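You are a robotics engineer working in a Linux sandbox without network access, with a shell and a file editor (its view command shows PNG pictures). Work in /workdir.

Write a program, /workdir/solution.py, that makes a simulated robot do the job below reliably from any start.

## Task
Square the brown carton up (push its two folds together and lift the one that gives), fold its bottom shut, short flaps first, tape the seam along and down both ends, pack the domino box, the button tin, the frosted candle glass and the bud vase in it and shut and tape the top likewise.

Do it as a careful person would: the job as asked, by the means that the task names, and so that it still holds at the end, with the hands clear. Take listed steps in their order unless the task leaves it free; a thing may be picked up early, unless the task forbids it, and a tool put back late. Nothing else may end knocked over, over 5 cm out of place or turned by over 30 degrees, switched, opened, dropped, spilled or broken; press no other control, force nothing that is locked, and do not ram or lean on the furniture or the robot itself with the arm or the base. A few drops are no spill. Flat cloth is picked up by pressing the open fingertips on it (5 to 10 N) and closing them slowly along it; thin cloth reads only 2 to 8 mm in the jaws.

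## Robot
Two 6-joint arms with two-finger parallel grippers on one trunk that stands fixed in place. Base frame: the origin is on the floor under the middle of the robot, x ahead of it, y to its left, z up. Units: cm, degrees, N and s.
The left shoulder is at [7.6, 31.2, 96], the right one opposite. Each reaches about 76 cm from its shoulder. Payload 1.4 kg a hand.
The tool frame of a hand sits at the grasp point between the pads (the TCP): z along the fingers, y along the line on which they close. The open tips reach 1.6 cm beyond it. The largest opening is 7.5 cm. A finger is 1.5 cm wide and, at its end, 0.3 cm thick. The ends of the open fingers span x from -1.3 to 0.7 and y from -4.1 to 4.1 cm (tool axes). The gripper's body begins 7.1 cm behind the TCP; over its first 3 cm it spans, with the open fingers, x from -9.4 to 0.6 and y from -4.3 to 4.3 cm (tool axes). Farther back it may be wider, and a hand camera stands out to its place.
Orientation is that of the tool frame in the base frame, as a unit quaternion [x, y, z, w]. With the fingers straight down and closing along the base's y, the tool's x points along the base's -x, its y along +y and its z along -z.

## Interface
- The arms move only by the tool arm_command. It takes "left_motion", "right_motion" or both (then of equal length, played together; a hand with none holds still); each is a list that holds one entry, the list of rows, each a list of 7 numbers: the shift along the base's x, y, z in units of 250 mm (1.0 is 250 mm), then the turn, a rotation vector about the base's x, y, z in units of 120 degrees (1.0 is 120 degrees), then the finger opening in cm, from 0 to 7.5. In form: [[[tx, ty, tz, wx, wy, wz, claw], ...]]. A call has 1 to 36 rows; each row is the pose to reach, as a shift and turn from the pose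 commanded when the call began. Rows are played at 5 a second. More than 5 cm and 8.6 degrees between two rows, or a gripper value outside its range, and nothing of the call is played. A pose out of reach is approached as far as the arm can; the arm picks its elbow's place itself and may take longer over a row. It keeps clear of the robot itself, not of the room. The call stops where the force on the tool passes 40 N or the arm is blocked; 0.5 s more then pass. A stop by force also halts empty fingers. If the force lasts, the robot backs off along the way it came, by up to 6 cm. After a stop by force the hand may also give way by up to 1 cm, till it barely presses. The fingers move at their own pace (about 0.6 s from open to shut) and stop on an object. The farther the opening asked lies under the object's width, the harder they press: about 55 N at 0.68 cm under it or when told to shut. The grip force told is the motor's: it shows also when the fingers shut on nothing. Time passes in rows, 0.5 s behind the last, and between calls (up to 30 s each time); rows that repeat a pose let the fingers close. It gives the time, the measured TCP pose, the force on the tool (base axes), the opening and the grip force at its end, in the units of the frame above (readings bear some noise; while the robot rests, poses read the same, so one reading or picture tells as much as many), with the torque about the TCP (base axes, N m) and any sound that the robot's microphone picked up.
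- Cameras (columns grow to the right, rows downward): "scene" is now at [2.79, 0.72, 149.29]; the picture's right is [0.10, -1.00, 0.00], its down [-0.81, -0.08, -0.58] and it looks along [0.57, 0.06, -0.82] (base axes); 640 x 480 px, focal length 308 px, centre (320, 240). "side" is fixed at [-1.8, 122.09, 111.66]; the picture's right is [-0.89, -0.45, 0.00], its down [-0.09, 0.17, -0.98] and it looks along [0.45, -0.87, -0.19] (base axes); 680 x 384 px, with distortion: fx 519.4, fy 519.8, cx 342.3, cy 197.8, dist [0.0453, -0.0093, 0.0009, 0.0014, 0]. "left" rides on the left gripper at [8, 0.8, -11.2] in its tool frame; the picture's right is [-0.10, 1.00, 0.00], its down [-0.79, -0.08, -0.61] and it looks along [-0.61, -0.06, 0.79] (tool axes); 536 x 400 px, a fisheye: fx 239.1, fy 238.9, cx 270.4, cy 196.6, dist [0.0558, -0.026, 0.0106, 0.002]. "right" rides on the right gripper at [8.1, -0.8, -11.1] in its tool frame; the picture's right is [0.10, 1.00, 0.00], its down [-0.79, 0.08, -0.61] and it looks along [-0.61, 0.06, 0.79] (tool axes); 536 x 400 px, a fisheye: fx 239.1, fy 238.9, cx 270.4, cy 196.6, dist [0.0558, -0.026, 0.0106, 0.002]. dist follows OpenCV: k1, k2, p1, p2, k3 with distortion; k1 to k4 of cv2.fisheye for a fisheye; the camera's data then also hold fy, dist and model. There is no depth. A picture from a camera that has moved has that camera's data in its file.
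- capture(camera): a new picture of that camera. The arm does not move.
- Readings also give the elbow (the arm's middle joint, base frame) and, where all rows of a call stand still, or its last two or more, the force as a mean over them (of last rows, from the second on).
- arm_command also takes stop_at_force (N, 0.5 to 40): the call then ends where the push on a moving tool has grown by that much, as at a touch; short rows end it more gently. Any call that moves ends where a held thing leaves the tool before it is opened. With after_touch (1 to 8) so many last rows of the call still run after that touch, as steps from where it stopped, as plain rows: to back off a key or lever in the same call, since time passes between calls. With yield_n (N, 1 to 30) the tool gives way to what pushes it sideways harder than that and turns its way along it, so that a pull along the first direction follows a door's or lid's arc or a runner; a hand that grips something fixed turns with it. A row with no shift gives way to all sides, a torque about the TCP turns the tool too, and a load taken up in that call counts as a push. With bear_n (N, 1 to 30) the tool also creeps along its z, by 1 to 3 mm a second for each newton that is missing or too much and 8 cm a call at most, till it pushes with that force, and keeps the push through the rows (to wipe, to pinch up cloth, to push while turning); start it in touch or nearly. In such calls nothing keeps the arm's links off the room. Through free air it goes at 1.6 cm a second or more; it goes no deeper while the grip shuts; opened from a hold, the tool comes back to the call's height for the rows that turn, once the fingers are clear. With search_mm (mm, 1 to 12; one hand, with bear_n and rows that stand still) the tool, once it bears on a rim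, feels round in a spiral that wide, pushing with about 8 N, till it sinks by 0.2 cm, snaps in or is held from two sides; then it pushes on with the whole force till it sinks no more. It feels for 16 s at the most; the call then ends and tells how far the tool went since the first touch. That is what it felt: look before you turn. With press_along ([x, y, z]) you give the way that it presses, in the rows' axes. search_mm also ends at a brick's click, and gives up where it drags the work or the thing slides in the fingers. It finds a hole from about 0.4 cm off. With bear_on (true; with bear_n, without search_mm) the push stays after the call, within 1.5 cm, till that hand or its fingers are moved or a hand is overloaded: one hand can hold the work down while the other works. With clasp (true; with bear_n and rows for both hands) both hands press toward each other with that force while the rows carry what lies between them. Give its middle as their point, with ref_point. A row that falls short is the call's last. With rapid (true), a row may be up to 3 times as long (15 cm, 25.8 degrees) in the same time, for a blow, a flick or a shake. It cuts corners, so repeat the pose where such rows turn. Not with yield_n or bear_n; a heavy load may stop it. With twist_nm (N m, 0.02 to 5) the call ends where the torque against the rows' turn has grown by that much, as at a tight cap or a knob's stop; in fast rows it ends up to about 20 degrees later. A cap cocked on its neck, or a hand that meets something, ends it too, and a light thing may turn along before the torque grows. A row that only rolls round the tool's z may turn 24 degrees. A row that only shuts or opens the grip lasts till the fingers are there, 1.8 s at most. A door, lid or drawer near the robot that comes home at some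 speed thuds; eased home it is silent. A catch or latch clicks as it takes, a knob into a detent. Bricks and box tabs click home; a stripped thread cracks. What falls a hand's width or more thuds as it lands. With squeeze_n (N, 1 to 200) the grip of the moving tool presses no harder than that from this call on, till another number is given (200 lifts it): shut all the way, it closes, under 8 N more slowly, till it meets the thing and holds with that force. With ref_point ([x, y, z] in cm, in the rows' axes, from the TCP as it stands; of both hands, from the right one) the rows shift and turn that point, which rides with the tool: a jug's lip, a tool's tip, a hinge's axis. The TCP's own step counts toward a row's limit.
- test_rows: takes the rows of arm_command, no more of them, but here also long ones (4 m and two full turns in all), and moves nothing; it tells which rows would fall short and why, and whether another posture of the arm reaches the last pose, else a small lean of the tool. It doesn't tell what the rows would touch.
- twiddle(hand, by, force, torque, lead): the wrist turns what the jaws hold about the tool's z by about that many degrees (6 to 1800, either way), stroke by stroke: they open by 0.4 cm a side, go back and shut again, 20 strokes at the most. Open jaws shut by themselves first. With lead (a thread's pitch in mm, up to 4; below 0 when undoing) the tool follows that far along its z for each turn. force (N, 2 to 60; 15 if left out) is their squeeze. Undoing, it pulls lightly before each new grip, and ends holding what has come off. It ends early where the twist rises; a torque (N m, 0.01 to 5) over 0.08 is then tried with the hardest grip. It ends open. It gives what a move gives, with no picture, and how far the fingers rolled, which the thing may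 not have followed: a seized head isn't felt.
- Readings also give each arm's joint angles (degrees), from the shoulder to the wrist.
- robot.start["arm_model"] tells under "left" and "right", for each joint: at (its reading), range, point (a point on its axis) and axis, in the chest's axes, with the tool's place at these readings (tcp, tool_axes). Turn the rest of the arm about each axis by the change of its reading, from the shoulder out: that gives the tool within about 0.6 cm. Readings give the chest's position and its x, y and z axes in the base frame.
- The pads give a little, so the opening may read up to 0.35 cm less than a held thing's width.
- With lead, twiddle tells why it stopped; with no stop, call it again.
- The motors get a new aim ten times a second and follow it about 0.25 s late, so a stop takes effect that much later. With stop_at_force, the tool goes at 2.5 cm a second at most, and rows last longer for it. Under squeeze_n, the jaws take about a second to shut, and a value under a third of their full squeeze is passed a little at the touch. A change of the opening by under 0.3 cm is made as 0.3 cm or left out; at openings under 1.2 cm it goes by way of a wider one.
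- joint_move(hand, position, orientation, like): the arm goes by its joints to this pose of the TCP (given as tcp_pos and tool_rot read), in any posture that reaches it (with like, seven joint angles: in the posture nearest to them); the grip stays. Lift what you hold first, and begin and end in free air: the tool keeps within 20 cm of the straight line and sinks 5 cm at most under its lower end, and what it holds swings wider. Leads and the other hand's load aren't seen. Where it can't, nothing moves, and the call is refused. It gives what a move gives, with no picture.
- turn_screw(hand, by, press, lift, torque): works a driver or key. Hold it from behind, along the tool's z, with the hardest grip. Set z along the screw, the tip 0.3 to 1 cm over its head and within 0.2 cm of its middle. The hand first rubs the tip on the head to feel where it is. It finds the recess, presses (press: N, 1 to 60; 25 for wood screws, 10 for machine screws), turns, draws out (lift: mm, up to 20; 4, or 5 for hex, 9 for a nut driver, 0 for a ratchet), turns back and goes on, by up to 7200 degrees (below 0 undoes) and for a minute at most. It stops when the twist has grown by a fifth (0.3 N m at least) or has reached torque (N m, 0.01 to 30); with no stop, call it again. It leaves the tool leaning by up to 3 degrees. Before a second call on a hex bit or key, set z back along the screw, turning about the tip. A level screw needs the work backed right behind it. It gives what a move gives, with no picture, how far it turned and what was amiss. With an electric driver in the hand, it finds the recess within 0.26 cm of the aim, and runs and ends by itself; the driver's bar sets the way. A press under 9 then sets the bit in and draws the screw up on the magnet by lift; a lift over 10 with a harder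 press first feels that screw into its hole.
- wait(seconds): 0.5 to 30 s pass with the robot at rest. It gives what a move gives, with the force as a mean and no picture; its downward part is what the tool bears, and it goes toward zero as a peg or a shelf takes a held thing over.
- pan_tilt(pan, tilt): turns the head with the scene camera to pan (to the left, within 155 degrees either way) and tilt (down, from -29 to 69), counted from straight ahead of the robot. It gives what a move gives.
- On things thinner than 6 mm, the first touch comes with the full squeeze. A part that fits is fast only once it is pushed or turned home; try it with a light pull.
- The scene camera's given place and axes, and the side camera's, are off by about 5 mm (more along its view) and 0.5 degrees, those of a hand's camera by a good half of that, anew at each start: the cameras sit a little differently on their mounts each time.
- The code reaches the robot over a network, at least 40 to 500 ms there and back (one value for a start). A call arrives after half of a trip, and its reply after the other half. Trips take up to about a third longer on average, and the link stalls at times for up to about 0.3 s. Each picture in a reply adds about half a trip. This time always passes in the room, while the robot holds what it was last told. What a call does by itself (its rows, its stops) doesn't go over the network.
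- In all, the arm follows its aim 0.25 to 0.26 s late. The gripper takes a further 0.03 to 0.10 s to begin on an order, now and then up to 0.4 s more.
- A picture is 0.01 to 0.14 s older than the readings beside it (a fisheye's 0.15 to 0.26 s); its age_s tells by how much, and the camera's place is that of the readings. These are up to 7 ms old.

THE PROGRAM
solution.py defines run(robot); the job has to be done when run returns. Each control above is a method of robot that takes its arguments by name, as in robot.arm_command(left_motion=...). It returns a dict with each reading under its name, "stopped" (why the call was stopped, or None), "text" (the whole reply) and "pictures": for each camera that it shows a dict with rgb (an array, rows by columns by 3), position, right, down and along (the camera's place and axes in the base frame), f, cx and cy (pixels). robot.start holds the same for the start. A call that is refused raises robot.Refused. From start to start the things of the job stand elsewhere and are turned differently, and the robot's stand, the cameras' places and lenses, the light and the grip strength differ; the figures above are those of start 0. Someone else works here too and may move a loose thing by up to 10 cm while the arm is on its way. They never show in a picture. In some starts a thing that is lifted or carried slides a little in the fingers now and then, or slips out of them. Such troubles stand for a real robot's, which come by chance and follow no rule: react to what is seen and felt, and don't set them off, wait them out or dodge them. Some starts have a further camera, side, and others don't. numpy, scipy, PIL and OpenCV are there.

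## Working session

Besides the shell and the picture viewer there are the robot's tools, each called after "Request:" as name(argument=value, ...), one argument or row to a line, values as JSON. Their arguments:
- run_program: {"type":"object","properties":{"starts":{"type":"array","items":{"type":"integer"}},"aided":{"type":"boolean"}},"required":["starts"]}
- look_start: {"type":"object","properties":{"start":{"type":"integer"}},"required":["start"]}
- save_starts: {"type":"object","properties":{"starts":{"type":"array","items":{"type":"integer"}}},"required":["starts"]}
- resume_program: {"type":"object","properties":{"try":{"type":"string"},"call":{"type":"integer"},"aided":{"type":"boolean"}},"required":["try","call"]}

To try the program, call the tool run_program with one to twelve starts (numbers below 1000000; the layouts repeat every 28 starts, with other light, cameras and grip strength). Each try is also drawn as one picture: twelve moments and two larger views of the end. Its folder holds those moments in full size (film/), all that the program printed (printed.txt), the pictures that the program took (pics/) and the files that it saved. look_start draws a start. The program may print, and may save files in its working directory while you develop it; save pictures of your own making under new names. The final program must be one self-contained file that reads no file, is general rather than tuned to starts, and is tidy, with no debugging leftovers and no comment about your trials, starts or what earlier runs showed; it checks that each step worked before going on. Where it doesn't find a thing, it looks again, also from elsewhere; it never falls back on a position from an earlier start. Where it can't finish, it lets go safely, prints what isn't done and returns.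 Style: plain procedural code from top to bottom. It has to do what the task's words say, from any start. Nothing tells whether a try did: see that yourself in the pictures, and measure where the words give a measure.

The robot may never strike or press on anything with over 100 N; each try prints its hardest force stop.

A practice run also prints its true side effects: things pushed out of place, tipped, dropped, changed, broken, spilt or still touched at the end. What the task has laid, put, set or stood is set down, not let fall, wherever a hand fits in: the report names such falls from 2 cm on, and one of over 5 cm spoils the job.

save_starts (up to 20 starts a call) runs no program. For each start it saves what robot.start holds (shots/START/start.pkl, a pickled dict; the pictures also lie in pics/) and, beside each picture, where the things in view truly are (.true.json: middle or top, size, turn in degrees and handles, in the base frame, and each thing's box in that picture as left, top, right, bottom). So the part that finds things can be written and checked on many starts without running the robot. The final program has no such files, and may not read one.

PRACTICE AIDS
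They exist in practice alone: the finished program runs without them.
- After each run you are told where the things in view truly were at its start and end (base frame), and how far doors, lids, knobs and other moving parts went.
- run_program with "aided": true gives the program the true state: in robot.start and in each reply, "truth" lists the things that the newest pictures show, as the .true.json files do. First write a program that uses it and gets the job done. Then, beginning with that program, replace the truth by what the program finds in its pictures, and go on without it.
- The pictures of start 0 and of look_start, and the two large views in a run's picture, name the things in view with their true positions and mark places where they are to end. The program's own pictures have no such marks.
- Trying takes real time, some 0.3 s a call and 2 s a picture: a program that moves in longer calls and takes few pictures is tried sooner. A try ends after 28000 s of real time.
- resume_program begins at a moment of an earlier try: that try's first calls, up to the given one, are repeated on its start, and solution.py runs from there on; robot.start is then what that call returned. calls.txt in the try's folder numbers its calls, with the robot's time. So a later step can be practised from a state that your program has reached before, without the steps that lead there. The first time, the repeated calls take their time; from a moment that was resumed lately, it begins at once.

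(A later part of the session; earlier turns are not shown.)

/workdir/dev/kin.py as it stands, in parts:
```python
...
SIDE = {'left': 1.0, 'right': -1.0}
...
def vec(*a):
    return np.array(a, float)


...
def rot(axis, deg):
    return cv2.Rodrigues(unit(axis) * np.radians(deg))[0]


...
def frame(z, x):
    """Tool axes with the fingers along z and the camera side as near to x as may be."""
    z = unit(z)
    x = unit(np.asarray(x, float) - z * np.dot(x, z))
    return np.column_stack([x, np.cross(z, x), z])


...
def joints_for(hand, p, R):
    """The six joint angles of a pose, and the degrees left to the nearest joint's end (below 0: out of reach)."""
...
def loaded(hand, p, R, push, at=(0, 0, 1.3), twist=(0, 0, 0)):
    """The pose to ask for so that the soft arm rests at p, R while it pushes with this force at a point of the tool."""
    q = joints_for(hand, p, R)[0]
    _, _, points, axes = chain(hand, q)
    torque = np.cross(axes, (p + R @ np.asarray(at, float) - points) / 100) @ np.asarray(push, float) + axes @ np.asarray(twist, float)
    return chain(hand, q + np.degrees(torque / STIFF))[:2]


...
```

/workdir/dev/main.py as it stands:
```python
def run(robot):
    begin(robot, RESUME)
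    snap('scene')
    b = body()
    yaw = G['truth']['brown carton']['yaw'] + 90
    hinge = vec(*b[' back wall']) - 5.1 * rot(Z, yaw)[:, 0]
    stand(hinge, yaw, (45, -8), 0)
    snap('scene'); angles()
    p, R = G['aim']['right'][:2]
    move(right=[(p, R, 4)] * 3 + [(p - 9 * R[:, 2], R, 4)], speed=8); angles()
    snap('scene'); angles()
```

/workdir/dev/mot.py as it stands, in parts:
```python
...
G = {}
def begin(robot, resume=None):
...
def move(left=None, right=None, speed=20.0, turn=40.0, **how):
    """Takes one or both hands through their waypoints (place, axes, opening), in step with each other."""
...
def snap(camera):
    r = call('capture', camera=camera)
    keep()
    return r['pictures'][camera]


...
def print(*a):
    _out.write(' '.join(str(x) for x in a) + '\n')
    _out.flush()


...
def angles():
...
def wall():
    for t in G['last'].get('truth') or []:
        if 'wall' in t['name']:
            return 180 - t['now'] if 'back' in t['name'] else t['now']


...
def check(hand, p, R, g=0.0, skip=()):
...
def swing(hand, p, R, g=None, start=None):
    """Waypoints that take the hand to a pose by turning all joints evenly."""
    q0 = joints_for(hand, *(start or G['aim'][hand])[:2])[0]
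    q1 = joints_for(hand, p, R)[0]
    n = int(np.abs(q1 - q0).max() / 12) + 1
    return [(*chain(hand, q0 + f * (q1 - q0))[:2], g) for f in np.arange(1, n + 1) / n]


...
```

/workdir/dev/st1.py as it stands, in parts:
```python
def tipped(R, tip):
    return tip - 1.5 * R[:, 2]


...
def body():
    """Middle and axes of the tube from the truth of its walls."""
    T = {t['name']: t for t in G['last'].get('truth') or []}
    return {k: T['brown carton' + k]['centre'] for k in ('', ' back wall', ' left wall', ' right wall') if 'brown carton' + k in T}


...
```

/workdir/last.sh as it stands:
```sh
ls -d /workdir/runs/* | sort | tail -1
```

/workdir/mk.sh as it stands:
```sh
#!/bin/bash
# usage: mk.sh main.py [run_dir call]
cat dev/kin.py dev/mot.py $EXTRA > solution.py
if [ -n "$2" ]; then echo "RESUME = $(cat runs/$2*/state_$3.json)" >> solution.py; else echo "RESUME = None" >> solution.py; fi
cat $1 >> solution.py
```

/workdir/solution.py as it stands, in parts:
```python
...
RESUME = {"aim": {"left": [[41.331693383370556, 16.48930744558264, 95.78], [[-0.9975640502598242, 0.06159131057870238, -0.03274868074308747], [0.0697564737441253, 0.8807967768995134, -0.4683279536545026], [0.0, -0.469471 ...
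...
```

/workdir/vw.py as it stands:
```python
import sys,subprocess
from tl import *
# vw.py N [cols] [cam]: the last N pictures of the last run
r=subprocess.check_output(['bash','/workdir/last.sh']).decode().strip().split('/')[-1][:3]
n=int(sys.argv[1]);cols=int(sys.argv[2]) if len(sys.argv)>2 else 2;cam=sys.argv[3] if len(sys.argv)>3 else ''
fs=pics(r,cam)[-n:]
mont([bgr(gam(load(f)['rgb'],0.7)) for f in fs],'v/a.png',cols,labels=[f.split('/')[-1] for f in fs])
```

```bash
cd /workdir && cat > dev/st2.py <<'E'


def flap_grip(A, hinge, e, s=5.0, lean=38):
    d = A @ rot(Y, e) @ X
    return hinge - s * d, frame(d * np.cos(np.radians(lean)) + A[:, 1] * np.sin(np.radians(lean)), d)


def stand(hinge, yaw, to, to_yaw, depth=17.7, hand='right'):
    A, B = rot(Z, yaw), rot(Z, to_yaw)
    e = 42
    p, R = flap_grip(A, hinge, e)
    n = A @ rot(Y, e) @ Z
    low = lambda x, z: hinge + A @ vec(x, 0, z) - 1.6 * R[:, 2] + 3.75 * n
    for w in (low(-10.5, 6), low(-10.5, -2), p): check(hand, w, R, 7.5)
    move(**{hand: swing(hand, low(-10.5, 6), R, 7.5)})
    move(**{hand: [(low(-10, -2), R, 7.5), (low(-6.5, -1.8), R, 7.5), (p + 0.8 * Z, R, 7.5)]}, speed=7); angles()
    move(**{hand: [(None, None, 0)] * 5}, squeeze_n=30); angles()
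    pivot = vec(*to, 74) - 7.5 * B[:, 0]
    arc = lambda t: pivot + B @ rot(Y, t) @ vec(-depth, 0, 15)
    top = arc(50) + 2 * Z
    move(**{hand: [(*flap_grip(A, hinge + 5 * Z, 65), 0), (*flap_grip(B, top, 92), 0)]}, speed=8, turn=30); angles(); print(body())
    move(**{hand: [(*flap_grip(B, arc(t) + dz * Z, e), 0) for t, dz, e in ((54, 0, 92), (64, 0, 90))]}, speed=6); angles(); print(body())
    move(**{hand: [(*flap_grip(B, arc(t) + dz * Z, e), 0) for t, dz, e in ((76, 0, 87), (90, 0.3, 82))]}, speed=6); angles(); print(body())
E
EXTRA="dev/st1.py dev/st2.py" ./mk.sh dev/main.py 036 13
```

```text
(no output)
```

Request:
resume_program(
  try="036_start30",
  call=13,
  aided=true,
)

```text
start 30: the program ran to its end; ended at 46 s after 10 calls; force stops 0; side effects: none; picture: runs/039_start30/film.png
truly, at the start (base frame, cm): brown carton middle [45.9, 0.6, 74.2], turned -94.0 degrees; domino box middle [76.9, 38.0, 75.7], turned -177.0 degrees; brown carton inside top [41.4, 0.9, 81.8], turned -94.0 degrees; button tin middle [66.2, 24.9, 75.7], turned 152.0 degrees; frosted candle glass middle [71.4, -9.8, 77.2], turned 155.0 degrees; bud vase middle [73.3, -26.9, 77.6], turned -66.0 degrees; brown carton back bottom flap middle [35.9, -13.7, 75.1], turned to 0.0 degrees (shut 90.0, open 0.0); brown carton front bottom flap middle [37.0, 1.2, 74.2], turned to 0.0 degrees (shut 90.0, open 0.0); brown carton left bottom flap middle [37.6, 4.7, 74.8], turned to 0.0 degrees (shut 90.0, open 0.0); short shaker middle [42.5, 40.0, 76.7], turned -101.0 degrees; brown carton back wall middle [44.7, -14.4, 75.1], turned to 178.0 degrees (shut 90.0, open 0.0); brown carton left wall middle [46.1, 4.1, 74.8], turned to 2.0 degrees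 (shut 90.0, open 0.0); tall shaker middle [46.5, 26.0, 78.7], turned -81.0 degrees; brown carton back top flap middle [53.6, -15.0, 75.1], turned to 0.0 degrees (shut 90.0, open 0.0); brown carton front top flap middle [54.7, -0.1, 74.2], turned to 0.0 degrees (shut 90.0, open 0.0); brown carton left top flap middle [54.6, 3.4, 74.8], turned to 0.0 degrees (shut 90.0, open 0.0)
truly, at the end (base frame, cm): brown carton middle [35.0, -3.0, 86.6], turned -89.0 degrees; domino box middle [76.9, 38.0, 75.7], turned -177.0 degrees; brown carton inside top [42.7, -2.8, 91.1], turned -89.0 degrees; button tin middle [66.2, 24.9, 75.7], turned 152.0 degrees; frosted candle glass middle [71.4, -9.8, 77.2], turned 155.0 degrees; bud vase middle [73.3, -26.9, 77.6], turned -66.0 degrees; brown carton left bottom flap middle [42.3, 6.3, 95.1], turned to 0.0 degrees (shut 90.0, open 0.0); brown carton back bottom flap middle [50.0, -6.9, 95.5], turned to -1.8 degrees (shut 90.0, open 0.0); brown carton right bottom flap middle [42.6, -16.1, 95.1], turned to -0.0 degrees (shut 90.0, open 0.0); brown carton left wall middle [42.3, 6.3, 86.6], turned to 73.9 degrees (shut 90.0, open 0.0); brown carton back wall middle [49.9, -6.9, 86.6], turned to 106.1 degrees (shut 90.0, open 0.0); brown carton right wall middle [42.6, -16.1, 86.6], turned to 73.9 degrees (shut 90.0, open 0.0); brown carton left top flap middle [42.3, 6.3, 78.2], turned to 0.0 degrees (shut 90.0, open 0.0); tall shaker middle [46.5, 26.0, 78.7], turned -81.0 degrees; brown carton front bottom flap middle [35.0, -3.0, 95.5], turned to 0.0 degrees (shut 90.0, open 0.0); brown carton front top flap middle [35.0, -3.0, 77.8], turned to -1.0 degrees (shut 90.0, open 0.0)
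truly, parts that move: brown carton back bottom flap turns from 90 (shut) to 0 (open) degrees: 0 at the start, -28.2 to 6.5 on the way, -1.8 at the end; brown carton front bottom flap turns from 90 (shut) to 0 (open) degrees: 0 at the start, 0 to 0 on the way, 0 at the end; brown carton left bottom flap turns from 90 (shut) to 0 (open) degrees: 0 at the start, 0 to 0 on the way, 0 at the end; brown carton back wall turns from 90 (shut) to 0 (open) degrees: 178 at the start, 101.8 to 178 on the way, 106.1 at the end; brown carton left wall turns from 90 (shut) to 0 (open) degrees: 2 at the start, 2 to 78.2 on the way, 73.9 at the end; brown carton back top flap turns from 90 (shut) to 0 (open) degrees: 0 at the start, 0 to 4.3 on the way, 4.3 at the end; brown carton front top flap turns from 90 (shut) to 0 (open) degrees: 0 at the start, -1 to 0 on the way, -1 at the end; brown carton left top flap turns from 90 (shut) to 0 (open) degrees: 0 at the start, 0 to 0 on the way, 0 at the end
```

```bash
cd /workdir && ./lg 34 200; echo $(bash last.sh)
```

```text
#15 t=29.3 | R p[30.8 -12 98.5] e[-0.3 -0.1 -0.4] r[0 3 -0] F[1 0 2] g7.48/0 
#16 t=32.1 | R p[36.3 -11.4 93.1] e[-0.1 -0.1 -0.2] r[0 -0 -1] F[-2 -0 -2] g7.48/0 
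 wall 77.9 bot FBLR 0 -0 0 -0 top - 0 0 -0 C [45.5, -8.6, 74.7] -95.0 3 I
#17 t=36.1 | R p[37.4 -10.9 95.2] e[1 0.3 1.9] r[1 -5 -0] F[-0 -0 1] g0.31/51 
 wall 78.0 bot FBLR 0 -28 0 -0 top - 0 0 -0 C [46.5, -8.2, 75.1] -95.0 7 I
#18 t=38.5 | R p[38.4 -8 104] e[0.6 -0 -0.2] r[-1 -3 0] F[-5 -2 -4] g0.31/30 
 wall 68.7 bot FBLR 0 -10 0 -0 top - 0 0 - C [25.5, -2.8, 88.9] -89.0 79 I [32.1, -2.4, 94.7] -89.0
{'': [25.5, -2.8, 88.9], ' back wall': [39.6, -7.9, 91.9], ' left wall': [32.5, 5.8, 89.9], ' right wall': [32.6, -16.5, 90.9]}
#19 t=40.5 | R p[43 -8.4 101.3] e[-0.3 -0.4 -0.2] r[-1 -0 -1] F[-5 -2 -3] g0.27/30 
 wall 68.7 bot FBLR 0 -10 0 -0 top - 0 0 - C [29.8, -3.1, 86.5] -90.0 80 I [36.5, -2.7, 92.2] -90.0
{'': [29.8, -3.1, 86.5], ' back wall': [43.9, -8.3, 89.3], ' left wall': [36.9, 5.5, 87.3], ' right wall': [36.8, -16.9, 88.5]}
#20 t=42.9 | R p[50 -7.6 98.6] e[-1.8 0.4 1.6] r[2 2 -0] F[-8 -2 2] g0.31/30 
 wall 73.9 bot FBLR 0 6 0 -0 top - 4 0 - C [35.4, -3.0, 87.2] -89.0 92 I [43.2, -2.8, 91.3] -89.0
{'': [35.4, -3.0, 87.2], ' back wall': [50.2, -6.8, 86.6], ' left wall': [42.6, 6.3, 86.9], ' right wall': [43.0, -16.1, 86.9]}
 wall 73.9 bot FBLR 0 6 0 -0 top - 4 0 - C [35.4, -3.0, 87.2] -89.0 92 I [43.2, -2.8, 91.3] -89.0
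#22 t=45.7 | R p[51 -13.6 104.4] e[0.2 -0 0.4] r[-0 -1 -1] F[-6 -1 -4] g3.98/0 
 wall 73.9 bot FBLR 0 -2 0 -0 top -1 - 0 - C [35.0, -3.0, 86.6] -89.0 90 I [42.7, -2.8, 91.1] -89.0
 wall 73.9 bot FBLR 0 -2 0 -0 top -1 - 0 - C [35.0, -3.0, 86.6] -89.0 90 I [42.7, -2.8, 91.1] -89.0
/workdir/runs/039_start30
```

```bash
cd /workdir
cat >> dev/st2.py <<'E'


def standing():
    b = body()
    mid = (vec(*b['']) + b[' back wall']) / 2
    return mid, rot(Z, G['truth']['brown carton']['yaw'] + 90)


def poke(hinge, out, a, lean, s=5.0, push=0.0, hand='left'):
    """Pose with the shut fingertips on a flap's outer face, the flap being folded in by a degrees."""
    a = np.radians(a)
    d, n = -out * np.sin(a) + Z * np.cos(a), out * np.cos(a) + Z * np.sin(a)
    R = frame(-out * np.sin(np.radians(lean)) - Z * np.cos(np.radians(lean)), out)
    return (*loaded(hand, tipped(R, hinge + s * d + 0.5 * n), R, -push * n), 0)
E
cat > dev/main.py <<'E'
def run(robot):
    begin(robot, RESUME)
    snap('scene')
    mid, A = standing()
    hinge = {h: mid + A @ vec(0, s * 11.2, 4.7) for h, s in SIDE.items()}
    def go(steps, **how):
        move(**{h: [poke(hinge[h], s * A[:, 1], a, lean, push=F, hand=h) for a, lean, F in steps] for h, s in SIDE.items()}, **how)
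    start = {h: poke(hinge[h] + s * 3.5 * A[:, 1], s * A[:, 1], 0, 45, hand=h) for h, s in SIDE.items()}
    for h in SIDE: print(joints_for(h, *start[h][:2]))
    move(**{h: swing(h, start[h][0] + 5 * Z, start[h][1], 0) + [start[h]] for h in SIDE})
    for seg in (((0, 45, 0), (30, 45, 2)), ((60, 42, 3), (90, 38, 4)), ((110, 33, 5), (130, 28, 6)), ((140, 24, 7), (155, 20, 8))):
        go(seg, speed=5); angles()
    snap('scene')
    go(((130, 28, 0), (100, 33, 0), (60, 40, 0)), speed=6); angles()
    snap('scene')
E
EXTRA="dev/st1.py dev/st2.py" ./mk.sh dev/main.py 039 22
```

```text
(no output)
```

Request:
resume_program(
  try="039_start30",
  call=22,
  aided=true,
)

```text
start 30: the program ran to its end; ended at 60 s after 9 calls; force stops 0; side effects: sold carton back bottom is still touched; sold carton left bottom is still touched; sold carton right bottom is still touched; sold carton front bottom is still touched; picture: runs/040_start30/film.png
truly, at the start (base frame, cm): brown carton middle [45.9, 0.6, 74.2], turned -94.0 degrees; domino box middle [76.9, 38.0, 75.7], turned -177.0 degrees; brown carton inside top [41.4, 0.9, 81.8], turned -94.0 degrees; button tin middle [66.2, 24.9, 75.7], turned 152.0 degrees; frosted candle glass middle [71.4, -9.8, 77.2], turned 155.0 degrees; bud vase middle [73.3, -26.9, 77.6], turned -66.0 degrees; brown carton back bottom flap middle [35.9, -13.7, 75.1], turned to 0.0 degrees (shut 90.0, open 0.0); brown carton front bottom flap middle [37.0, 1.2, 74.2], turned to 0.0 degrees (shut 90.0, open 0.0); brown carton left bottom flap middle [37.6, 4.7, 74.8], turned to 0.0 degrees (shut 90.0, open 0.0); short shaker middle [42.5, 40.0, 76.7], turned -101.0 degrees; brown carton back wall middle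 [44.7, -14.4, 75.1], turned to 178.0 degrees (shut 90.0, open 0.0); brown carton left wall middle [46.1, 4.1, 74.8], turned to 2.0 degrees (shut 90.0, open 0.0); tall shaker middle [46.5, 26.0, 78.7], turned -81.0 degrees; brown carton back top flap middle [53.6, -15.0, 75.1], turned to 0.0 degrees (shut 90.0, open 0.0); brown carton front top flap middle [54.7, -0.1, 74.2], turned to 0.0 degrees (shut 90.0, open 0.0); brown carton left top flap middle [54.6, 3.4, 74.8], turned to 0.0 degrees (shut 90.0, open 0.0)
truly, at the end (base frame, cm): brown carton middle [35.1, -3.6, 87.1], turned -39.0 degrees; domino box middle [76.9, 38.0, 75.7], turned -177.0 degrees; brown carton inside top [39.9, 1.8, 92.2], turned -39.0 degrees; button tin middle [66.2, 24.9, 75.7], turned 152.0 degrees; frosted candle glass middle [71.4, -9.8, 77.2], turned 155.0 degrees; bud vase middle [73.3, -26.9, 77.6], turned -66.0 degrees; brown carton left bottom flap middle [34.0, 2.1, 96.1], turned to 1.8 degrees (shut 90.0, open 0.0); brown carton right bottom flap middle [51.0, -12.0, 95.1], turned to 1.9 degrees (shut 90.0, open 0.0); brown carton left wall middle [34.2, 3.0, 87.7], turned to 34.3 degrees (shut 90.0, open 0.0); brown carton front bottom flap middle [34.9, -4.5, 95.9], turned to -1.2 degrees (shut 90.0, open 0.0); brown carton right wall middle [51.2, -11.3, 86.7], turned to 34.3 degrees (shut 90.0, open 0.0); brown carton back bottom flap middle [50.2, -5.4, 96.1], turned to -2.9 degrees (shut 90.0, open 0.0); brown carton back wall middle [50.2, -4.7, 87.3], turned to 145.7 degrees (shut 90.0, open 0.0); brown carton left top flap middle [34.3, 3.8, 79.2], turned to 0.0 degrees (shut 90.0, open 0.0); brown carton right top flap middle [51.3, -10.5, 78.2], turned to -0.0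 degrees (shut 90.0, open 0.0); brown carton front top flap middle [35.2, -2.8, 78.3], turned to -0.5 degrees (shut 90.0, open 0.0)
truly, parts that move: brown carton back bottom flap turns from 90 (shut) to 0 (open) degrees: 0 at the start, -28.2 to 6.5 on the way, -2.9 at the end; brown carton front bottom flap turns from 90 (shut) to 0 (open) degrees: 0 at the start, -1.2 to 0 on the way, -1.2 at the end; brown carton left bottom flap turns from 90 (shut) to 0 (open) degrees: 0 at the start, 0 to 2.5 on the way, 1.8 at the end; brown carton back wall turns from 90 (shut) to 0 (open) degrees: 178 at the start, 101.8 to 178 on the way, 145.7 at the end; brown carton left wall turns from 90 (shut) to 0 (open) degrees: 2 at the start, 2 to 78.2 on the way, 34.3 at the end; brown carton back top flap turns from 90 (shut) to 0 (open) degrees: 0 at the start, 0 to 4.3 on the way, 1 at the end; brown carton front top flap turns from 90 (shut) to 0 (open) degrees: 0 at the start, -1 to 0 on the way, -0.5 at the end; brown carton left top flap turns from 90 (shut) to 0 (open) degrees: 0 at the start, 0 to 0 on the way, 0 at the end
```

```bash
cd /workdir && ./lg 34 200; ./py vw.py 2 2
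```

```text
(array([15.58460484, 18.08560151, 89.64905064, 56.33496661, 47.33655548, -67.16006745]), np.float64(31.6650333924172))
(array([0.22557615, 21.73617469, 84.05073989, 74.98743854, 45.00523333, -91.09513402]), np.float64(13.012561461627001))
#24 t=49.6 | L p[41.9 11.8 97] e[-0.3 0.5 -0.4] r[1 2 1] F[4 -0 1] g0.00/39 | R p[42.6 -21.4 96.6] e[-0.1 -0.2 -0.8] r[-1 1 -0] F[2 1 -1] g0.00/32 
#25 t=51.8 | L p[41.3 5.3 96.8] e[-0.8 0.6 0] r[1 1 -0] F[-5 3 -2] g0.00/40 | R p[42.5 -15.1 96.1] e[0.1 -0.5 -0.8] r[-2 1 -0] F[6 -1 2] g0.00/33 
 wall 50.1 bot FBLR 0 -2 2 2 top - 1 0 -0 C [34.2, -4.8, 86.6] -53.0 90 I [40.3, -0.1, 91.1] -53.0
#26 t=53.8 | L p[41.5 3.3 92.2] e[-0.1 0.2 1] r[-1 -0 -0] F[-5 4 1] g0.00/40 | R p[42.3 -12.7 93] e[0.4 0 1.3] r[2 -2 0] F[1 -1 3] g0.00/32 
 wall 29.5 bot FBLR -1 -2 2 4 top -1 - 0 -0 C [34.5, -4.0, 86.6] -39.0 90 I [39.4, 1.9, 91.1] -39.0
#27 t=55.5 | L p[41.8 4.1 92.2] e[0.7 -1.8 4.6] r[-8 -3 -1] F[-7 7 12] g0.00/40 | R p[43 -13.9 91.6] e[1.4 1.4 3.5] r[7 -5 1] F[-1 -1 7] g0.00/33 
 wall 25.3 bot FBLR -1 -3 2 4 top - 0 0 -0 C [34.9, -3.3, 86.6] -39.0 90 I [39.8, 2.7, 91.1] -39.0
#28 t=56.9 | L p[42.4 5.6 92.4] e[1.5 -3.4 5.7] r[-12 -6 -1] F[-6 4 18] g0.00/39 | R p[43.4 -15.2 91.2] e[1.9 3.1 4.1] r[11 -6 1] F[-4 -1 14] g0.00/32 
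 wall 23.5 bot FBLR -0 -7 2 4 top - 1 0 -0 C [35.1, -2.8, 86.6] -39.0 90 I [39.9, 3.2, 91.1] -39.0
#30 t=60.0 | L p[42.2 3.5 94.5] e[-0.1 0.3 -0.9] r[2 1 1] F[4 -1 0] g0.00/39 | R p[42.6 -13.4 94] e[0 -0.4 -1.4] r[-2 1 -1] F[-0 -0 -2] g0.00/33 
 wall 34.4 bot FBLR -1 -3 2 2 top -0 - 0 -0 C [35.1, -3.7, 87.1] -39.0 85 I [39.9, 1.8, 92.2] -39.0
```

View /workdir/v/a.png

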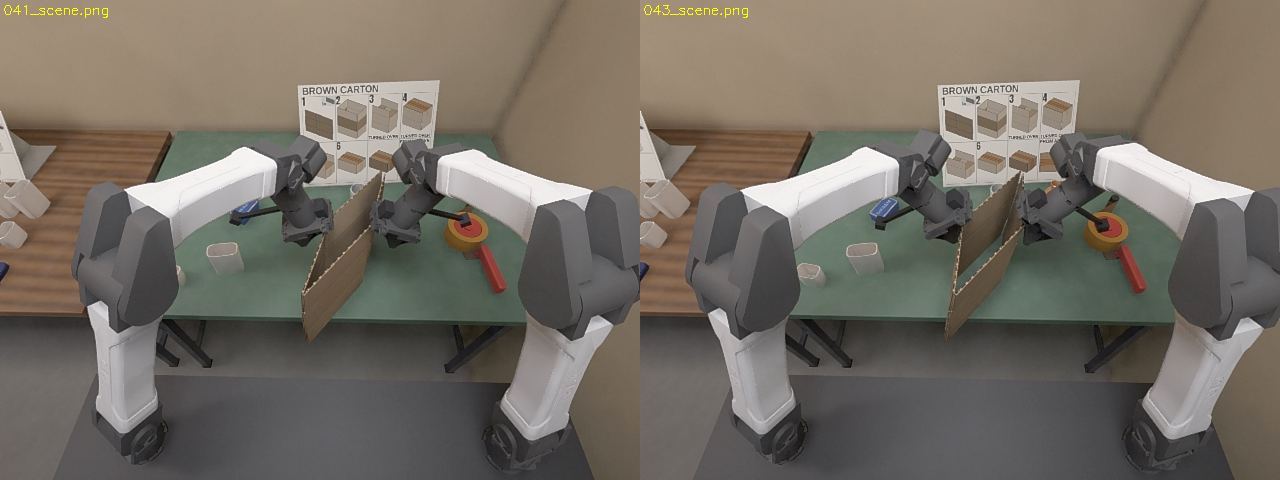

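```bash
cd /workdir
cat > dev/main.py <<'E'
def run(robot):
    begin(robot, RESUME)
    snap('scene')
    b = body()
    A = rot(Z, G['truth']['brown carton']['yaw'] + 90)
    hinge = vec(*b[' back wall']) + A @ vec(-10, 11.2, 4.7)
    def go(steps, **how):
        move(left=[poke(hinge + x * A[:, 0], A[:, 1], a, lean, push=F) for a, lean, F, x in steps], **how)
    start = poke(hinge + 5.5 * A[:, 1], A[:, 1], 0, 45)
    move(left=swing('left', start[0] + 5 * Z, start[1], 0) + [start])
    for seg in (((0, 45, 1, 0),), ((20, 45, 2, 0),), ((45, 45, 3, 0),), ((60, 42, 3, 1), (90, 38, 4, 2)), ((110, 33, 5, 2), (130, 28, 6, 2)), ((140, 24, 7, 2), (155, 20, 8, 2))):
        go(seg, speed=5); angles()
    snap('scene')
    go(((130, 28, 0, 2), (100, 33, 0, 2), (50, 40, 0, 2)), speed=6); angles()
    snap('scene')
E
EXTRA="dev/st1.py dev/st2.py" ./mk.sh dev/main.py 039 21
```

```text
(no output)
```

Request:
resume_program(
  try="039_start30",
  call=21,
  aided=true,
)

```text
start 30: the program ran to its end; ended at 59 s after 11 calls; force stops 0; side effects: sold carton back bottom is still touched; sold carton left bottom is still touched; picture: runs/041_start30/film.png
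truly, at the start (base frame, cm): brown carton middle [45.9, 0.6, 74.2], turned -94.0 degrees; domino box middle [76.9, 38.0, 75.7], turned -177.0 degrees; brown carton inside top [41.4, 0.9, 81.8], turned -94.0 degrees; button tin middle [66.2, 24.9, 75.7], turned 152.0 degrees; frosted candle glass middle [71.4, -9.8, 77.2], turned 155.0 degrees; bud vase middle [73.3, -26.9, 77.6], turned -66.0 degrees; brown carton back bottom flap middle [35.9, -13.7, 75.1], turned to 0.0 degrees (shut 90.0, open 0.0); brown carton front bottom flap middle [37.0, 1.2, 74.2], turned to 0.0 degrees (shut 90.0, open 0.0); brown carton left bottom flap middle [37.6, 4.7, 74.8], turned to 0.0 degrees (shut 90.0, open 0.0); short shaker middle [42.5, 40.0, 76.7], turned -101.0 degrees; brown carton back wall middle [44.7, -14.4, 75.1], turned to 178.0 degrees (shut 90.0, open 0.0); brown carton left wall middle [46.1, 4.1, 74.8], turned to 2.0 degrees (shut 90.0, open 0.0); tall shaker middle [46.5, 26.0, 78.7], turned -81.0 degrees; brown carton back top flap middle [53.6, -15.0, 75.1], turned to 0.0 degrees (shut 90.0, open 0.0); brown carton front top flap middle [54.7, -0.1, 74.2], turned to 0.0 degrees (shut 90.0, open 0.0); brown carton left top flap middle [54.6, 3.4, 74.8], turned to 0.0 degrees (shut 90.0, open 0.0)
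truly, at the end (base frame, cm): brown carton middle [38.2, -13.6, 87.3], turned -89.0 degrees; domino box middle [76.9, 38.0, 75.7], turned -177.0 degrees; brown carton inside top [46.1, -13.4, 91.3], turned -89.0 degrees; button tin middle [66.2, 24.9, 75.7], turned 152.0 degrees; frosted candle glass middle [71.4, -9.8, 77.2], turned 155.0 degrees; bud vase middle [73.3, -26.9, 77.6], turned -66.0 degrees; brown carton back bottom flap middle [52.1, -7.4, 95.3], turned to 10.0 degrees (shut 90.0, open 0.0); brown carton left bottom flap middle [45.4, 0.8, 95.3], turned to -1.6 degrees (shut 90.0, open 0.0); brown carton left wall middle [44.9, 0.7, 86.8], turned to 113.2 degrees (shut 90.0, open 0.0); brown carton back wall middle [52.2, -7.4, 86.4], turned to 66.8 degrees (shut 90.0, open 0.0); brown carton front bottom flap middle [38.7, -13.6, 96.1], turned to 0.0 degrees (shut 90.0, open 0.0); brown carton right bottom flap middle [46.0, -21.7, 95.3], turned to -0.0 degrees (shut 90.0, open 0.0); brown carton left top flap middle [44.4, 0.8, 78.4], turned to -2.1 degrees (shut 90.0, open 0.0); brown carton right wall middle [45.5, -21.7, 86.8], turned to 113.2 degrees (shut 90.0, open 0.0); brown carton back top flap middle [51.0, -7.4, 77.7], turned to 11.2 degrees (shut 90.0, open 0.0); brown carton front top flap middle [37.6, -13.6, 78.4], turned to -1.2 degrees (shut 90.0, open 0.0)
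truly, parts that move: brown carton back bottom flap turns from 90 (shut) to 0 (open) degrees: 0 at the start, -28.2 to 10 on the way, 10 at the end; brown carton front bottom flap turns from 90 (shut) to 0 (open) degrees: 0 at the start, 0 to 0 on the way, 0 at the end; brown carton left bottom flap turns from 90 (shut) to 0 (open) degrees: 0 at the start, -4.2 to 0.8 on the way, -1.6 at the end; brown carton back wall turns from 90 (shut) to 0 (open) degrees: 178 at the start, 45 to 178 on the way, 66.8 at the end; brown carton left wall turns from 90 (shut) to 0 (open) degrees: 2 at the start, 2 to 135 on the way, 113.2 at the end; brown carton back top flap turns from 90 (shut) to 0 (open) degrees: 0 at the start, 0 to 16.9 on the way, 11.2 at the end; brown carton front top flap turns from 90 (shut) to 0 (open) degrees: 0 at the start, -1.4 to 0 on the way, -1.2 at the end; brown carton left top flap turns from 90 (shut) to 0 (open) degrees: 0 at the start, -9.9 to 0 on the way, -2.1 at the end
```

```bash
cd /workdir && ./lg 34 200; ./py vw.py 2 2
```

```text
#23 t=46.5 | L p[39.6 11.8 97.3] e[-0.4 0.5 -0.1] r[1 2 1] F[2 -0 0] g0.00/39 
#24 t=48.2 | L p[39.4 6 97.5] e[-0.7 0.6 -0.1] r[-0 1 -0] F[-4 3 -1] g0.00/40 
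 wall 89.7 bot FBLR 0 9 0 -0 top -1 4 0 - C [35.2, -7.1, 87.6] -89.0 94 I [43.2, -6.9, 91.5] -89.0
#25 t=49.2 | L p[39.2 4.1 97.2] e[-0.8 0.7 -0.1] r[1 1 -0] F[-4 3 -1] g0.00/39 
 wall 98.9 bot FBLR 0 9 1 -0 top -1 4 0 - C [35.5, -9.5, 87.6] -89.0 94 I [43.5, -9.3, 91.5] -89.0
#26 t=50.4 | L p[39.1 2.3 95.9] e[-0.7 0.7 0.2] r[0 1 -0] F[-3 3 -0] g0.00/39 
 wall 107.5 bot FBLR 0 9 -0 -0 top -1 4 0 - C [36.1, -11.6, 87.6] -89.0 94 I [44.1, -11.4, 91.5] -89.0
#27 t=52.1 | L p[41.3 1.1 92.5] e[-0.1 -0 1.3] r[-2 -1 -1] F[-6 5 1] g0.00/40 
 wall 128.1 bot FBLR 0 10 -4 -0 top -1 6 -2 - C [39.0, -16.2, 87.4] -89.0 94 I [47.0, -16.1, 91.3] -89.0
#28 t=53.9 | L p[41.7 2.1 91.2] e[0.7 -1.9 3.7] r[-7 -3 -1] F[-7 4 7] g0.00/39 
 wall 135.0 bot FBLR 0 9 -4 -0 top -1 12 -6 - C [40.7, -17.6, 87.0] -89.0 93 I [48.6, -17.5, 91.0] -89.0
#29 t=55.4 | L p[42 3.9 91] e[1.3 -3.2 4.4] r[-10 -5 -2] F[-6 3 12] g0.00/39 
 wall 135.0 bot FBLR 0 9 -4 -0 top -1 17 -10 - C [41.1, -17.6, 86.7] -89.0 92 I [49.0, -17.4, 90.9] -89.0
#31 t=58.9 | L p[42.1 2 95] e[-0.1 0.3 -1.1] r[2 1 1] F[4 -2 1] g0.00/40 
 wall 113.2 bot FBLR 0 10 -2 -0 top -1 11 -2 - C [38.2, -13.6, 87.3] -89.0 93 I [46.1, -13.5, 91.3] -89.0
```

View /workdir/v/a.png

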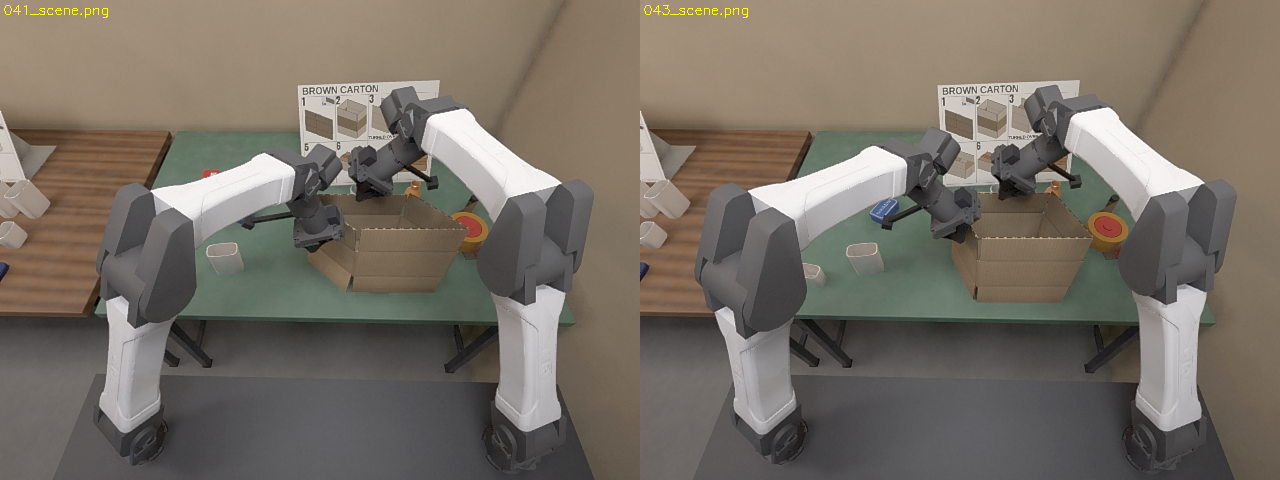

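```bash
cd /workdir && sed -i 's/s=5.0, lean=38/s=5.0, lean=45/; s/((54, 0, 92), (64, 0, 90))/((54, 0, 96), (64, 0, 96))/; s/((76, 0, 87), (90, 0.3, 82))/((76, -0.5, 96), (90, -0.7, 98))/; s/flap_grip(B, top, 92)/flap_grip(B, top, 96)/' dev/st2.py && cat > dev/main.py <<'E'
def run(robot):
    begin(robot, RESUME)
    snap('scene')
    b = body()
    yaw = G['truth']['brown carton']['yaw'] + 90
    hinge = vec(*b[' back wall']) - 5.1 * rot(Z, yaw)[:, 0]
    stand(hinge, yaw, (43.5, -11), 0)
    snap('scene'); angles()
    b = body()
    A = rot(Z, G['truth']['brown carton']['yaw'] + 90)
    hinge = vec(*b[' back wall']) + A @ vec(-6, 11.2, 4.7)
    def go(steps, **how):
        move(left=[poke(hinge + x * A[:, 0], A[:, 1], a, lean, push=F) for a, lean, F, x in steps], **how)
    start = poke(hinge + 5.5 * A[:, 1], A[:, 1], 0, 45)
    move(left=swing('left', start[0] + 5 * Z, start[1], 0) + [start])
    for seg in (((0, 45, 1, 0),), ((20, 45, 2, 0),), ((45, 45, 3, 0),), ((60, 42, 3, -1), (90, 38, 4, -2)), ((110, 33, 5, -2), (130, 28, 6, -2)), ((140, 24, 7, -2), (155, 20, 8, -2))):
        go(seg, speed=5); angles()
    snap('scene')
    go(((130, 28, 0, -2), (100, 33, 0, -2), (50, 40, 0, -2)), speed=6); angles()
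    snap('scene')
E
EXTRA="dev/st1.py dev/st2.py" ./mk.sh dev/main.py 036 13
```

```text
(no output)
```

Request:
resume_program(
  try="036_start30",
  call=13,
  aided=true,
)

```text
start 30: the program ran to its end; ended at 61 s after 18 calls; force stops 0; side effects: sold carton back bottom is still touched; sold carton left bottom is still touched; picture: runs/042_start30/film.png
truly, at the start (base frame, cm): brown carton middle [45.9, 0.6, 74.2], turned -94.0 degrees; domino box middle [76.9, 38.0, 75.7], turned -177.0 degrees; brown carton inside top [41.4, 0.9, 81.8], turned -94.0 degrees; button tin middle [66.2, 24.9, 75.7], turned 152.0 degrees; frosted candle glass middle [71.4, -9.8, 77.2], turned 155.0 degrees; bud vase middle [73.3, -26.9, 77.6], turned -66.0 degrees; brown carton back bottom flap middle [35.9, -13.7, 75.1], turned to 0.0 degrees (shut 90.0, open 0.0); brown carton front bottom flap middle [37.0, 1.2, 74.2], turned to 0.0 degrees (shut 90.0, open 0.0); brown carton left bottom flap middle [37.6, 4.7, 74.8], turned to 0.0 degrees (shut 90.0, open 0.0); short shaker middle [42.5, 40.0, 76.7], turned -101.0 degrees; brown carton back wall middle [44.7, -14.4, 75.1], turned to 178.0 degrees (shut 90.0, open 0.0); brown carton left wall middle [46.1, 4.1, 74.8], turned to 2.0 degrees (shut 90.0, open 0.0); tall shaker middle [46.5, 26.0, 78.7], turned -81.0 degrees; brown carton back top flap middle [53.6, -15.0, 75.1], turned to 0.0 degrees (shut 90.0, open 0.0); brown carton front top flap middle [54.7, -0.1, 74.2], turned to 0.0 degrees (shut 90.0, open 0.0); brown carton left top flap middle [54.6, 3.4, 74.8], turned to 0.0 degrees (shut 90.0, open 0.0)
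truly, at the end (base frame, cm): brown carton middle [38.3, -16.3, 88.8], turned -90.0 degrees; domino box middle [76.9, 38.0, 75.7], turned -177.0 degrees; brown carton inside top [46.6, -16.3, 91.8], turned -90.0 degrees; button tin middle [66.2, 24.9, 75.7], turned 152.0 degrees; frosted candle glass middle [71.4, -9.8, 77.2], turned 155.0 degrees; bud vase middle [73.3, -26.9, 77.6], turned -66.0 degrees; brown carton back bottom flap middle [53.2, -10.0, 95.0], turned to 6.9 degrees (shut 90.0, open 0.0); brown carton left bottom flap middle [46.6, -1.9, 95.9], turned to -0.6 degrees (shut 90.0, open 0.0); brown carton left wall middle [45.0, -2.0, 87.6], turned to 114.8 degrees (shut 90.0, open 0.0); brown carton back wall middle [52.0, -10.0, 86.3], turned to 65.2 degrees (shut 90.0, open 0.0); brown carton front bottom flap middle [39.9, -16.3, 97.6], turned to 0.0 degrees (shut 90.0, open 0.0); brown carton right bottom flap middle [46.8, -24.3, 95.9], turned to -0.0 degrees (shut 90.0, open 0.0); brown carton left top flap middle [43.4, -1.9, 79.2], turned to -1.4 degrees (shut 90.0, open 0.0); brown carton right wall middle [45.3, -24.3, 87.5], turned to 114.8 degrees (shut 90.0, open 0.0); brown carton back top flap middle [49.9, -10.0, 77.6], turned to 7.0 degrees (shut 90.0, open 0.0); brown carton front top flap middle [36.6, -16.3, 80.1], turned to -0.4 degrees (shut 90.0, open 0.0)
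truly, parts that move: brown carton back bottom flap turns from 90 (shut) to 0 (open) degrees: 0 at the start, -28.8 to 6.9 on the way, 6.9 at the end; brown carton front bottom flap turns from 90 (shut) to 0 (open) degrees: 0 at the start, 0 to 0 on the way, 0 at the end; brown carton left bottom flap turns from 90 (shut) to 0 (open) degrees: 0 at the start, -2 to 1.1 on the way, -0.6 at the end; brown carton back wall turns from 90 (shut) to 0 (open) degrees: 178 at the start, 45 to 178 on the way, 65.2 at the end; brown carton left wall turns from 90 (shut) to 0 (open) degrees: 2 at the start, 2 to 135 on the way, 114.8 at the end; brown carton back top flap turns from 90 (shut) to 0 (open) degrees: 0 at the start, 0 to 13.5 on the way, 7 at the end; brown carton front top flap turns from 90 (shut) to 0 (open) degrees: 0 at the start, -0.4 to 0 on the way, -0.4 at the end; brown carton left top flap turns from 90 (shut) to 0 (open) degrees: 0 at the start, -7.5 to 0 on the way, -1.4 at the end
```

```bash
cd /workdir && ./lg 44 200 | grep -v "^{"; ./py vw.py 2 2
```

```text
#15 t=29.7 | R p[31.2 -12.1 98.8] e[0 -0 0] r[0 1 -0] F[2 -0 2] g7.48/0 
#16 t=32.7 | R p[36.2 -11.6 92.6] e[-0.2 -0.4 -0.8] r[-0 1 -1] F[0 0 -4] g7.48/0 
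 wall 77.9 bot FBLR 0 0 0 -0 top - 0 0 -0 C [45.5, -8.7, 74.5] -94.0 2 I
#17 t=36.8 | R p[37.5 -11.1 95.1] e[1.1 0.2 1.8] r[1 -5 -0] F[-1 -0 1] g0.31/47 
 wall 78.5 bot FBLR 0 -29 0 -0 top - 0 0 -0 C [46.4, -8.3, 75.1] -95.0 7 I
#18 t=39.4 | R p[37.2 -11.2 103.8] e[0.6 -0.2 -0.4] r[-1 -2 -1] F[-4 -0 -4] g0.27/30 
 wall 68.4 bot FBLR 0 -11 0 -0 top - 0 0 - C [23.3, -5.3, 89.9] -90.0 83 I [30.3, -5.1, 95.3] -90.0
#19 t=41.4 | R p[42.4 -11.4 101.2] e[0.1 -0.4 -0.3] r[-1 -1 -0] F[-6 -0 -4] g0.27/30 
 wall 68.4 bot FBLR 0 -11 0 -0 top - 0 0 - C [28.1, -5.7, 87.6] -90.0 84 I [35.3, -5.4, 92.8] -90.0
OUT OF REACH right -3 [12 58 27 91 45 -73]
#20 t=44.2 | R p[52.8 -10.5 98] e[-0.2 0.2 2] r[1 -1 -1] F[-8 -1 1] g0.31/31 
 wall 72.8 bot FBLR 0 6 0 -0 top - 4 0 - C [37.0, -5.3, 89.0] -90.0 100 I [45.4, -5.2, 92.0] -90.0
 wall 72.8 bot FBLR 0 6 0 -0 top - 4 0 - C [37.0, -5.3, 89.0] -90.0 100 I [45.4, -5.2, 92.0] -90.0
#22 t=47.6 | L p[45.1 9.2 96.5] e[-0.4 0.6 -0.6] r[2 3 1] F[4 -1 0] g0.00/40 
#23 t=49.6 | L p[44.9 3.4 97.5] e[-0.6 0.7 0.2] r[0 1 0] F[-6 3 -2] g0.00/40 
 wall 89.2 bot FBLR 0 6 1 -0 top - 4 0 -0 C [36.4, -9.5, 89.2] -90.0 101 I [44.8, -9.5, 92.1] -90.0
#24 t=50.9 | L p[44.6 1.6 97.2] e[-0.7 0.9 0.1] r[1 1 0] F[-6 4 -2] g0.00/39 
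 wall 101.5 bot FBLR 0 6 1 -0 top -0 4 0 - C [36.7, -12.7, 89.1] -90.0 101 I [45.1, -12.6, 92.1] -90.0
#25 t=52.3 | L p[44.3 -0.2 95.8] e[-0.7 0.8 0.4] r[0 1 0] F[-5 4 1] g0.00/39 
 wall 113.6 bot FBLR 0 6 -0 -0 top -0 4 0 - C [37.7, -15.7, 88.9] -90.0 101 I [46.1, -15.7, 91.9] -90.0
#26 t=54.0 | L p[43.2 -1.5 93] e[0.4 0 2.1] r[-2 -2 -1] F[0 3 4] g0.00/40 
 wall 124.9 bot FBLR 0 6 -1 -0 top -0 6 -1 - C [39.2, -18.3, 88.5] -90.0 100 I [47.5, -18.2, 91.6] -90.0
#27 t=55.8 | L p[43.3 -0.6 91] e[0.8 -2 3.8] r[-8 -3 -1] F[-7 4 7] g0.00/39 
 wall 135.0 bot FBLR 0 6 -2 -0 top -0 9 -5 - C [41.1, -20.3, 88.0] -90.0 99 I [49.4, -20.2, 91.2] -90.0
#28 t=57.2 | L p[43.8 1 91.2] e[1.5 -3.7 4.9] r[-11 -6 -2] F[-7 2 11] g0.00/39 
 wall 135.0 bot FBLR 0 5 -2 -0 top -0 14 -8 - C [41.5, -20.3, 87.7] -90.0 98 I [49.7, -20.2, 91.0] -90.0
#30 t=60.6 | L p[43.4 -0.6 94.7] e[-0 0.3 -1.2] r[2 1 1] F[6 -3 1] g0.00/39 
 wall 114.8 bot FBLR 0 7 -1 -0 top -0 7 -1 - C [38.3, -16.3, 88.8] -90.0 101 I [46.6, -16.3, 91.8] -90.0
```

```bash
cd /workdir
cat >> dev/st2.py <<'E'


def cam_pose(hand, hinge, A, inw, up, lean, pitch, push=0.0, along=0.0):
    out = SIDE[hand] * A[:, 1]
    d = A @ rot(Y, pitch) @ X
    R = frame(d * np.cos(np.radians(lean)) - out * np.sin(np.radians(lean)), out)
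    a = np.arctan2(inw, up)
    return (*loaded(hand, tipped(R, hinge - inw * out + up * Z + along * A[:, 0]), R, -push * (out * np.cos(a) + Z * np.sin(a))), 0)
E
cat > dev/main.py <<'E'
def run(robot):
    begin(robot, RESUME)
    snap('scene')
    mid, A = standing()
    w = wall()
    A2 = A @ rot(Z, (w - 90) * -0.0)
    hinge = {h: mid + A @ vec(0, s * 11.2, 4.7) for h, s in SIDE.items()}
    def go(steps, **how):
        move(**{h: [cam_pose(h, hinge[h], A, *st, along=1.0) for st in steps] for h in SIDE}, **how)
    start = {h: cam_pose(h, hinge[h], A, -4, 9, 0, 65) for h in SIDE}
    for h in SIDE: print(joints_for(h, *start[h][:2]))
    move(**{h: swing(h, *start[h]) for h in SIDE})
    for seg in (((-3.5, 4.5, 0, 68),), ((-3.5, 2, 0, 70),), ((-1, 2, 0, 70),), ((2, 2.5, 12, 72), (4.5, 1, 24, 78, 3)), ((4.7, -1.2, 26, 84, 4), (4, -3, 26, 88, 5)), ((3, -4.2, 24, 90, 6), (2, -4.8, 20, 90, 7))):
        go(seg, speed=5); angles()
    snap('scene')
    go(((4, -2, 26, 88), (4.5, 1, 26, 80), (2, 6, 26, 72)), speed=6); angles()
    snap('scene')
E
EXTRA="dev/st1.py dev/st2.py" ./mk.sh dev/main.py 039 22
```

```text
(no output)
```

Request:
resume_program(
  try="039_start30",
  call=22,
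  aided=true,
)

```text
start 30: the program ran to its end; ended at 63 s after 11 calls; force stops 0; side effects: sold carton left bottom is still touched; sold carton right bottom is still touched; picture: runs/043_start30/film.png
truly, at the start (base frame, cm): brown carton middle [45.9, 0.6, 74.2], turned -94.0 degrees; domino box middle [76.9, 38.0, 75.7], turned -177.0 degrees; brown carton inside top [41.4, 0.9, 81.8], turned -94.0 degrees; button tin middle [66.2, 24.9, 75.7], turned 152.0 degrees; frosted candle glass middle [71.4, -9.8, 77.2], turned 155.0 degrees; bud vase middle [73.3, -26.9, 77.6], turned -66.0 degrees; brown carton back bottom flap middle [35.9, -13.7, 75.1], turned to 0.0 degrees (shut 90.0, open 0.0); brown carton front bottom flap middle [37.0, 1.2, 74.2], turned to 0.0 degrees (shut 90.0, open 0.0); brown carton left bottom flap middle [37.6, 4.7, 74.8], turned to 0.0 degrees (shut 90.0, open 0.0); short shaker middle [42.5, 40.0, 76.7], turned -101.0 degrees; brown carton back wall middle [44.7, -14.4, 75.1], turned to 178.0 degrees (shut 90.0, open 0.0); brown carton left wall middle [46.1, 4.1, 74.8], turned to 2.0 degrees (shut 90.0, open 0.0); tall shaker middle [46.5, 26.0, 78.7], turned -81.0 degrees; brown carton back top flap middle [53.6, -15.0, 75.1], turned to 0.0 degrees (shut 90.0, open 0.0); brown carton front top flap middle [54.7, -0.1, 74.2], turned to 0.0 degrees (shut 90.0, open 0.0); brown carton left top flap middle [54.6, 3.4, 74.8], turned to 0.0 degrees (shut 90.0, open 0.0)
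truly, at the end (base frame, cm): brown carton middle [34.4, -4.9, 86.6], turned -73.0 degrees; domino box middle [76.9, 38.0, 75.7], turned -177.0 degrees; brown carton inside top [41.8, -2.6, 91.1], turned -73.0 degrees; button tin middle [66.2, 24.9, 75.7], turned 152.0 degrees; frosted candle glass middle [71.4, -9.8, 77.2], turned 155.0 degrees; bud vase middle [73.3, -26.9, 77.6], turned -66.0 degrees; brown carton right bottom flap middle [45.3, -14.7, 95.0], turned to 13.9 degrees (shut 90.0, open 0.0); brown carton left bottom flap middle [38.9, 4.7, 95.0], turned to 17.7 degrees (shut 90.0, open 0.0); brown carton right wall middle [45.3, -15.6, 86.7], turned to 72.7 degrees (shut 90.0, open 0.0); brown carton left wall middle [38.9, 5.9, 86.6], turned to 72.7 degrees (shut 90.0, open 0.0); brown carton back bottom flap middle [50.0, -4.8, 95.5], turned to -3.7 degrees (shut 90.0, open 0.0); brown carton front bottom flap middle [34.2, -4.9, 95.5], turned to -3.0 degrees (shut 90.0, open 0.0); brown carton back wall middle [49.8, -4.9, 86.6], turned to 107.3 degrees (shut 90.0, open 0.0); brown carton right top flap middle [45.2, -15.6, 78.2], turned to -0.7 degrees (shut 90.0, open 0.0); brown carton left top flap middle [38.9, 5.9, 78.1], turned to 0.0 degrees (shut 90.0, open 0.0); brown carton back top flap middle [49.5, -4.9, 77.8], turned to 3.8 degrees (shut 90.0, open 0.0)
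truly, parts that move: brown carton back bottom flap turns from 90 (shut) to 0 (open) degrees: 0 at the start, -3.7 to 0 on the way, -3.7 at the end; brown carton front bottom flap turns from 90 (shut) to 0 (open) degrees: 0 at the start, -4.5 to 0 on the way, -3 at the end; brown carton left bottom flap turns from 90 (shut) to 0 (open) degrees: 0 at the start, 0 to 33.2 on the way, 17.7 at the end; brown carton back wall turns from 90 (shut) to 0 (open) degrees: 178 at the start, 101.1 to 178 on the way, 107.3 at the end; brown carton left wall turns from 90 (shut) to 0 (open) degrees: 2 at the start, 2 to 78.9 on the way, 72.7 at the end; brown carton back top flap turns from 90 (shut) to 0 (open) degrees: 0 at the start, 0 to 16.5 on the way, 3.8 at the end; brown carton front top flap turns from 90 (shut) to 0 (open) degrees: 0 at the start, -1 to 0 on the way, -1 at the end; brown carton left top flap turns from 90 (shut) to 0 (open) degrees: 0 at the start, 0 to 0 on the way, 0 at the end
```

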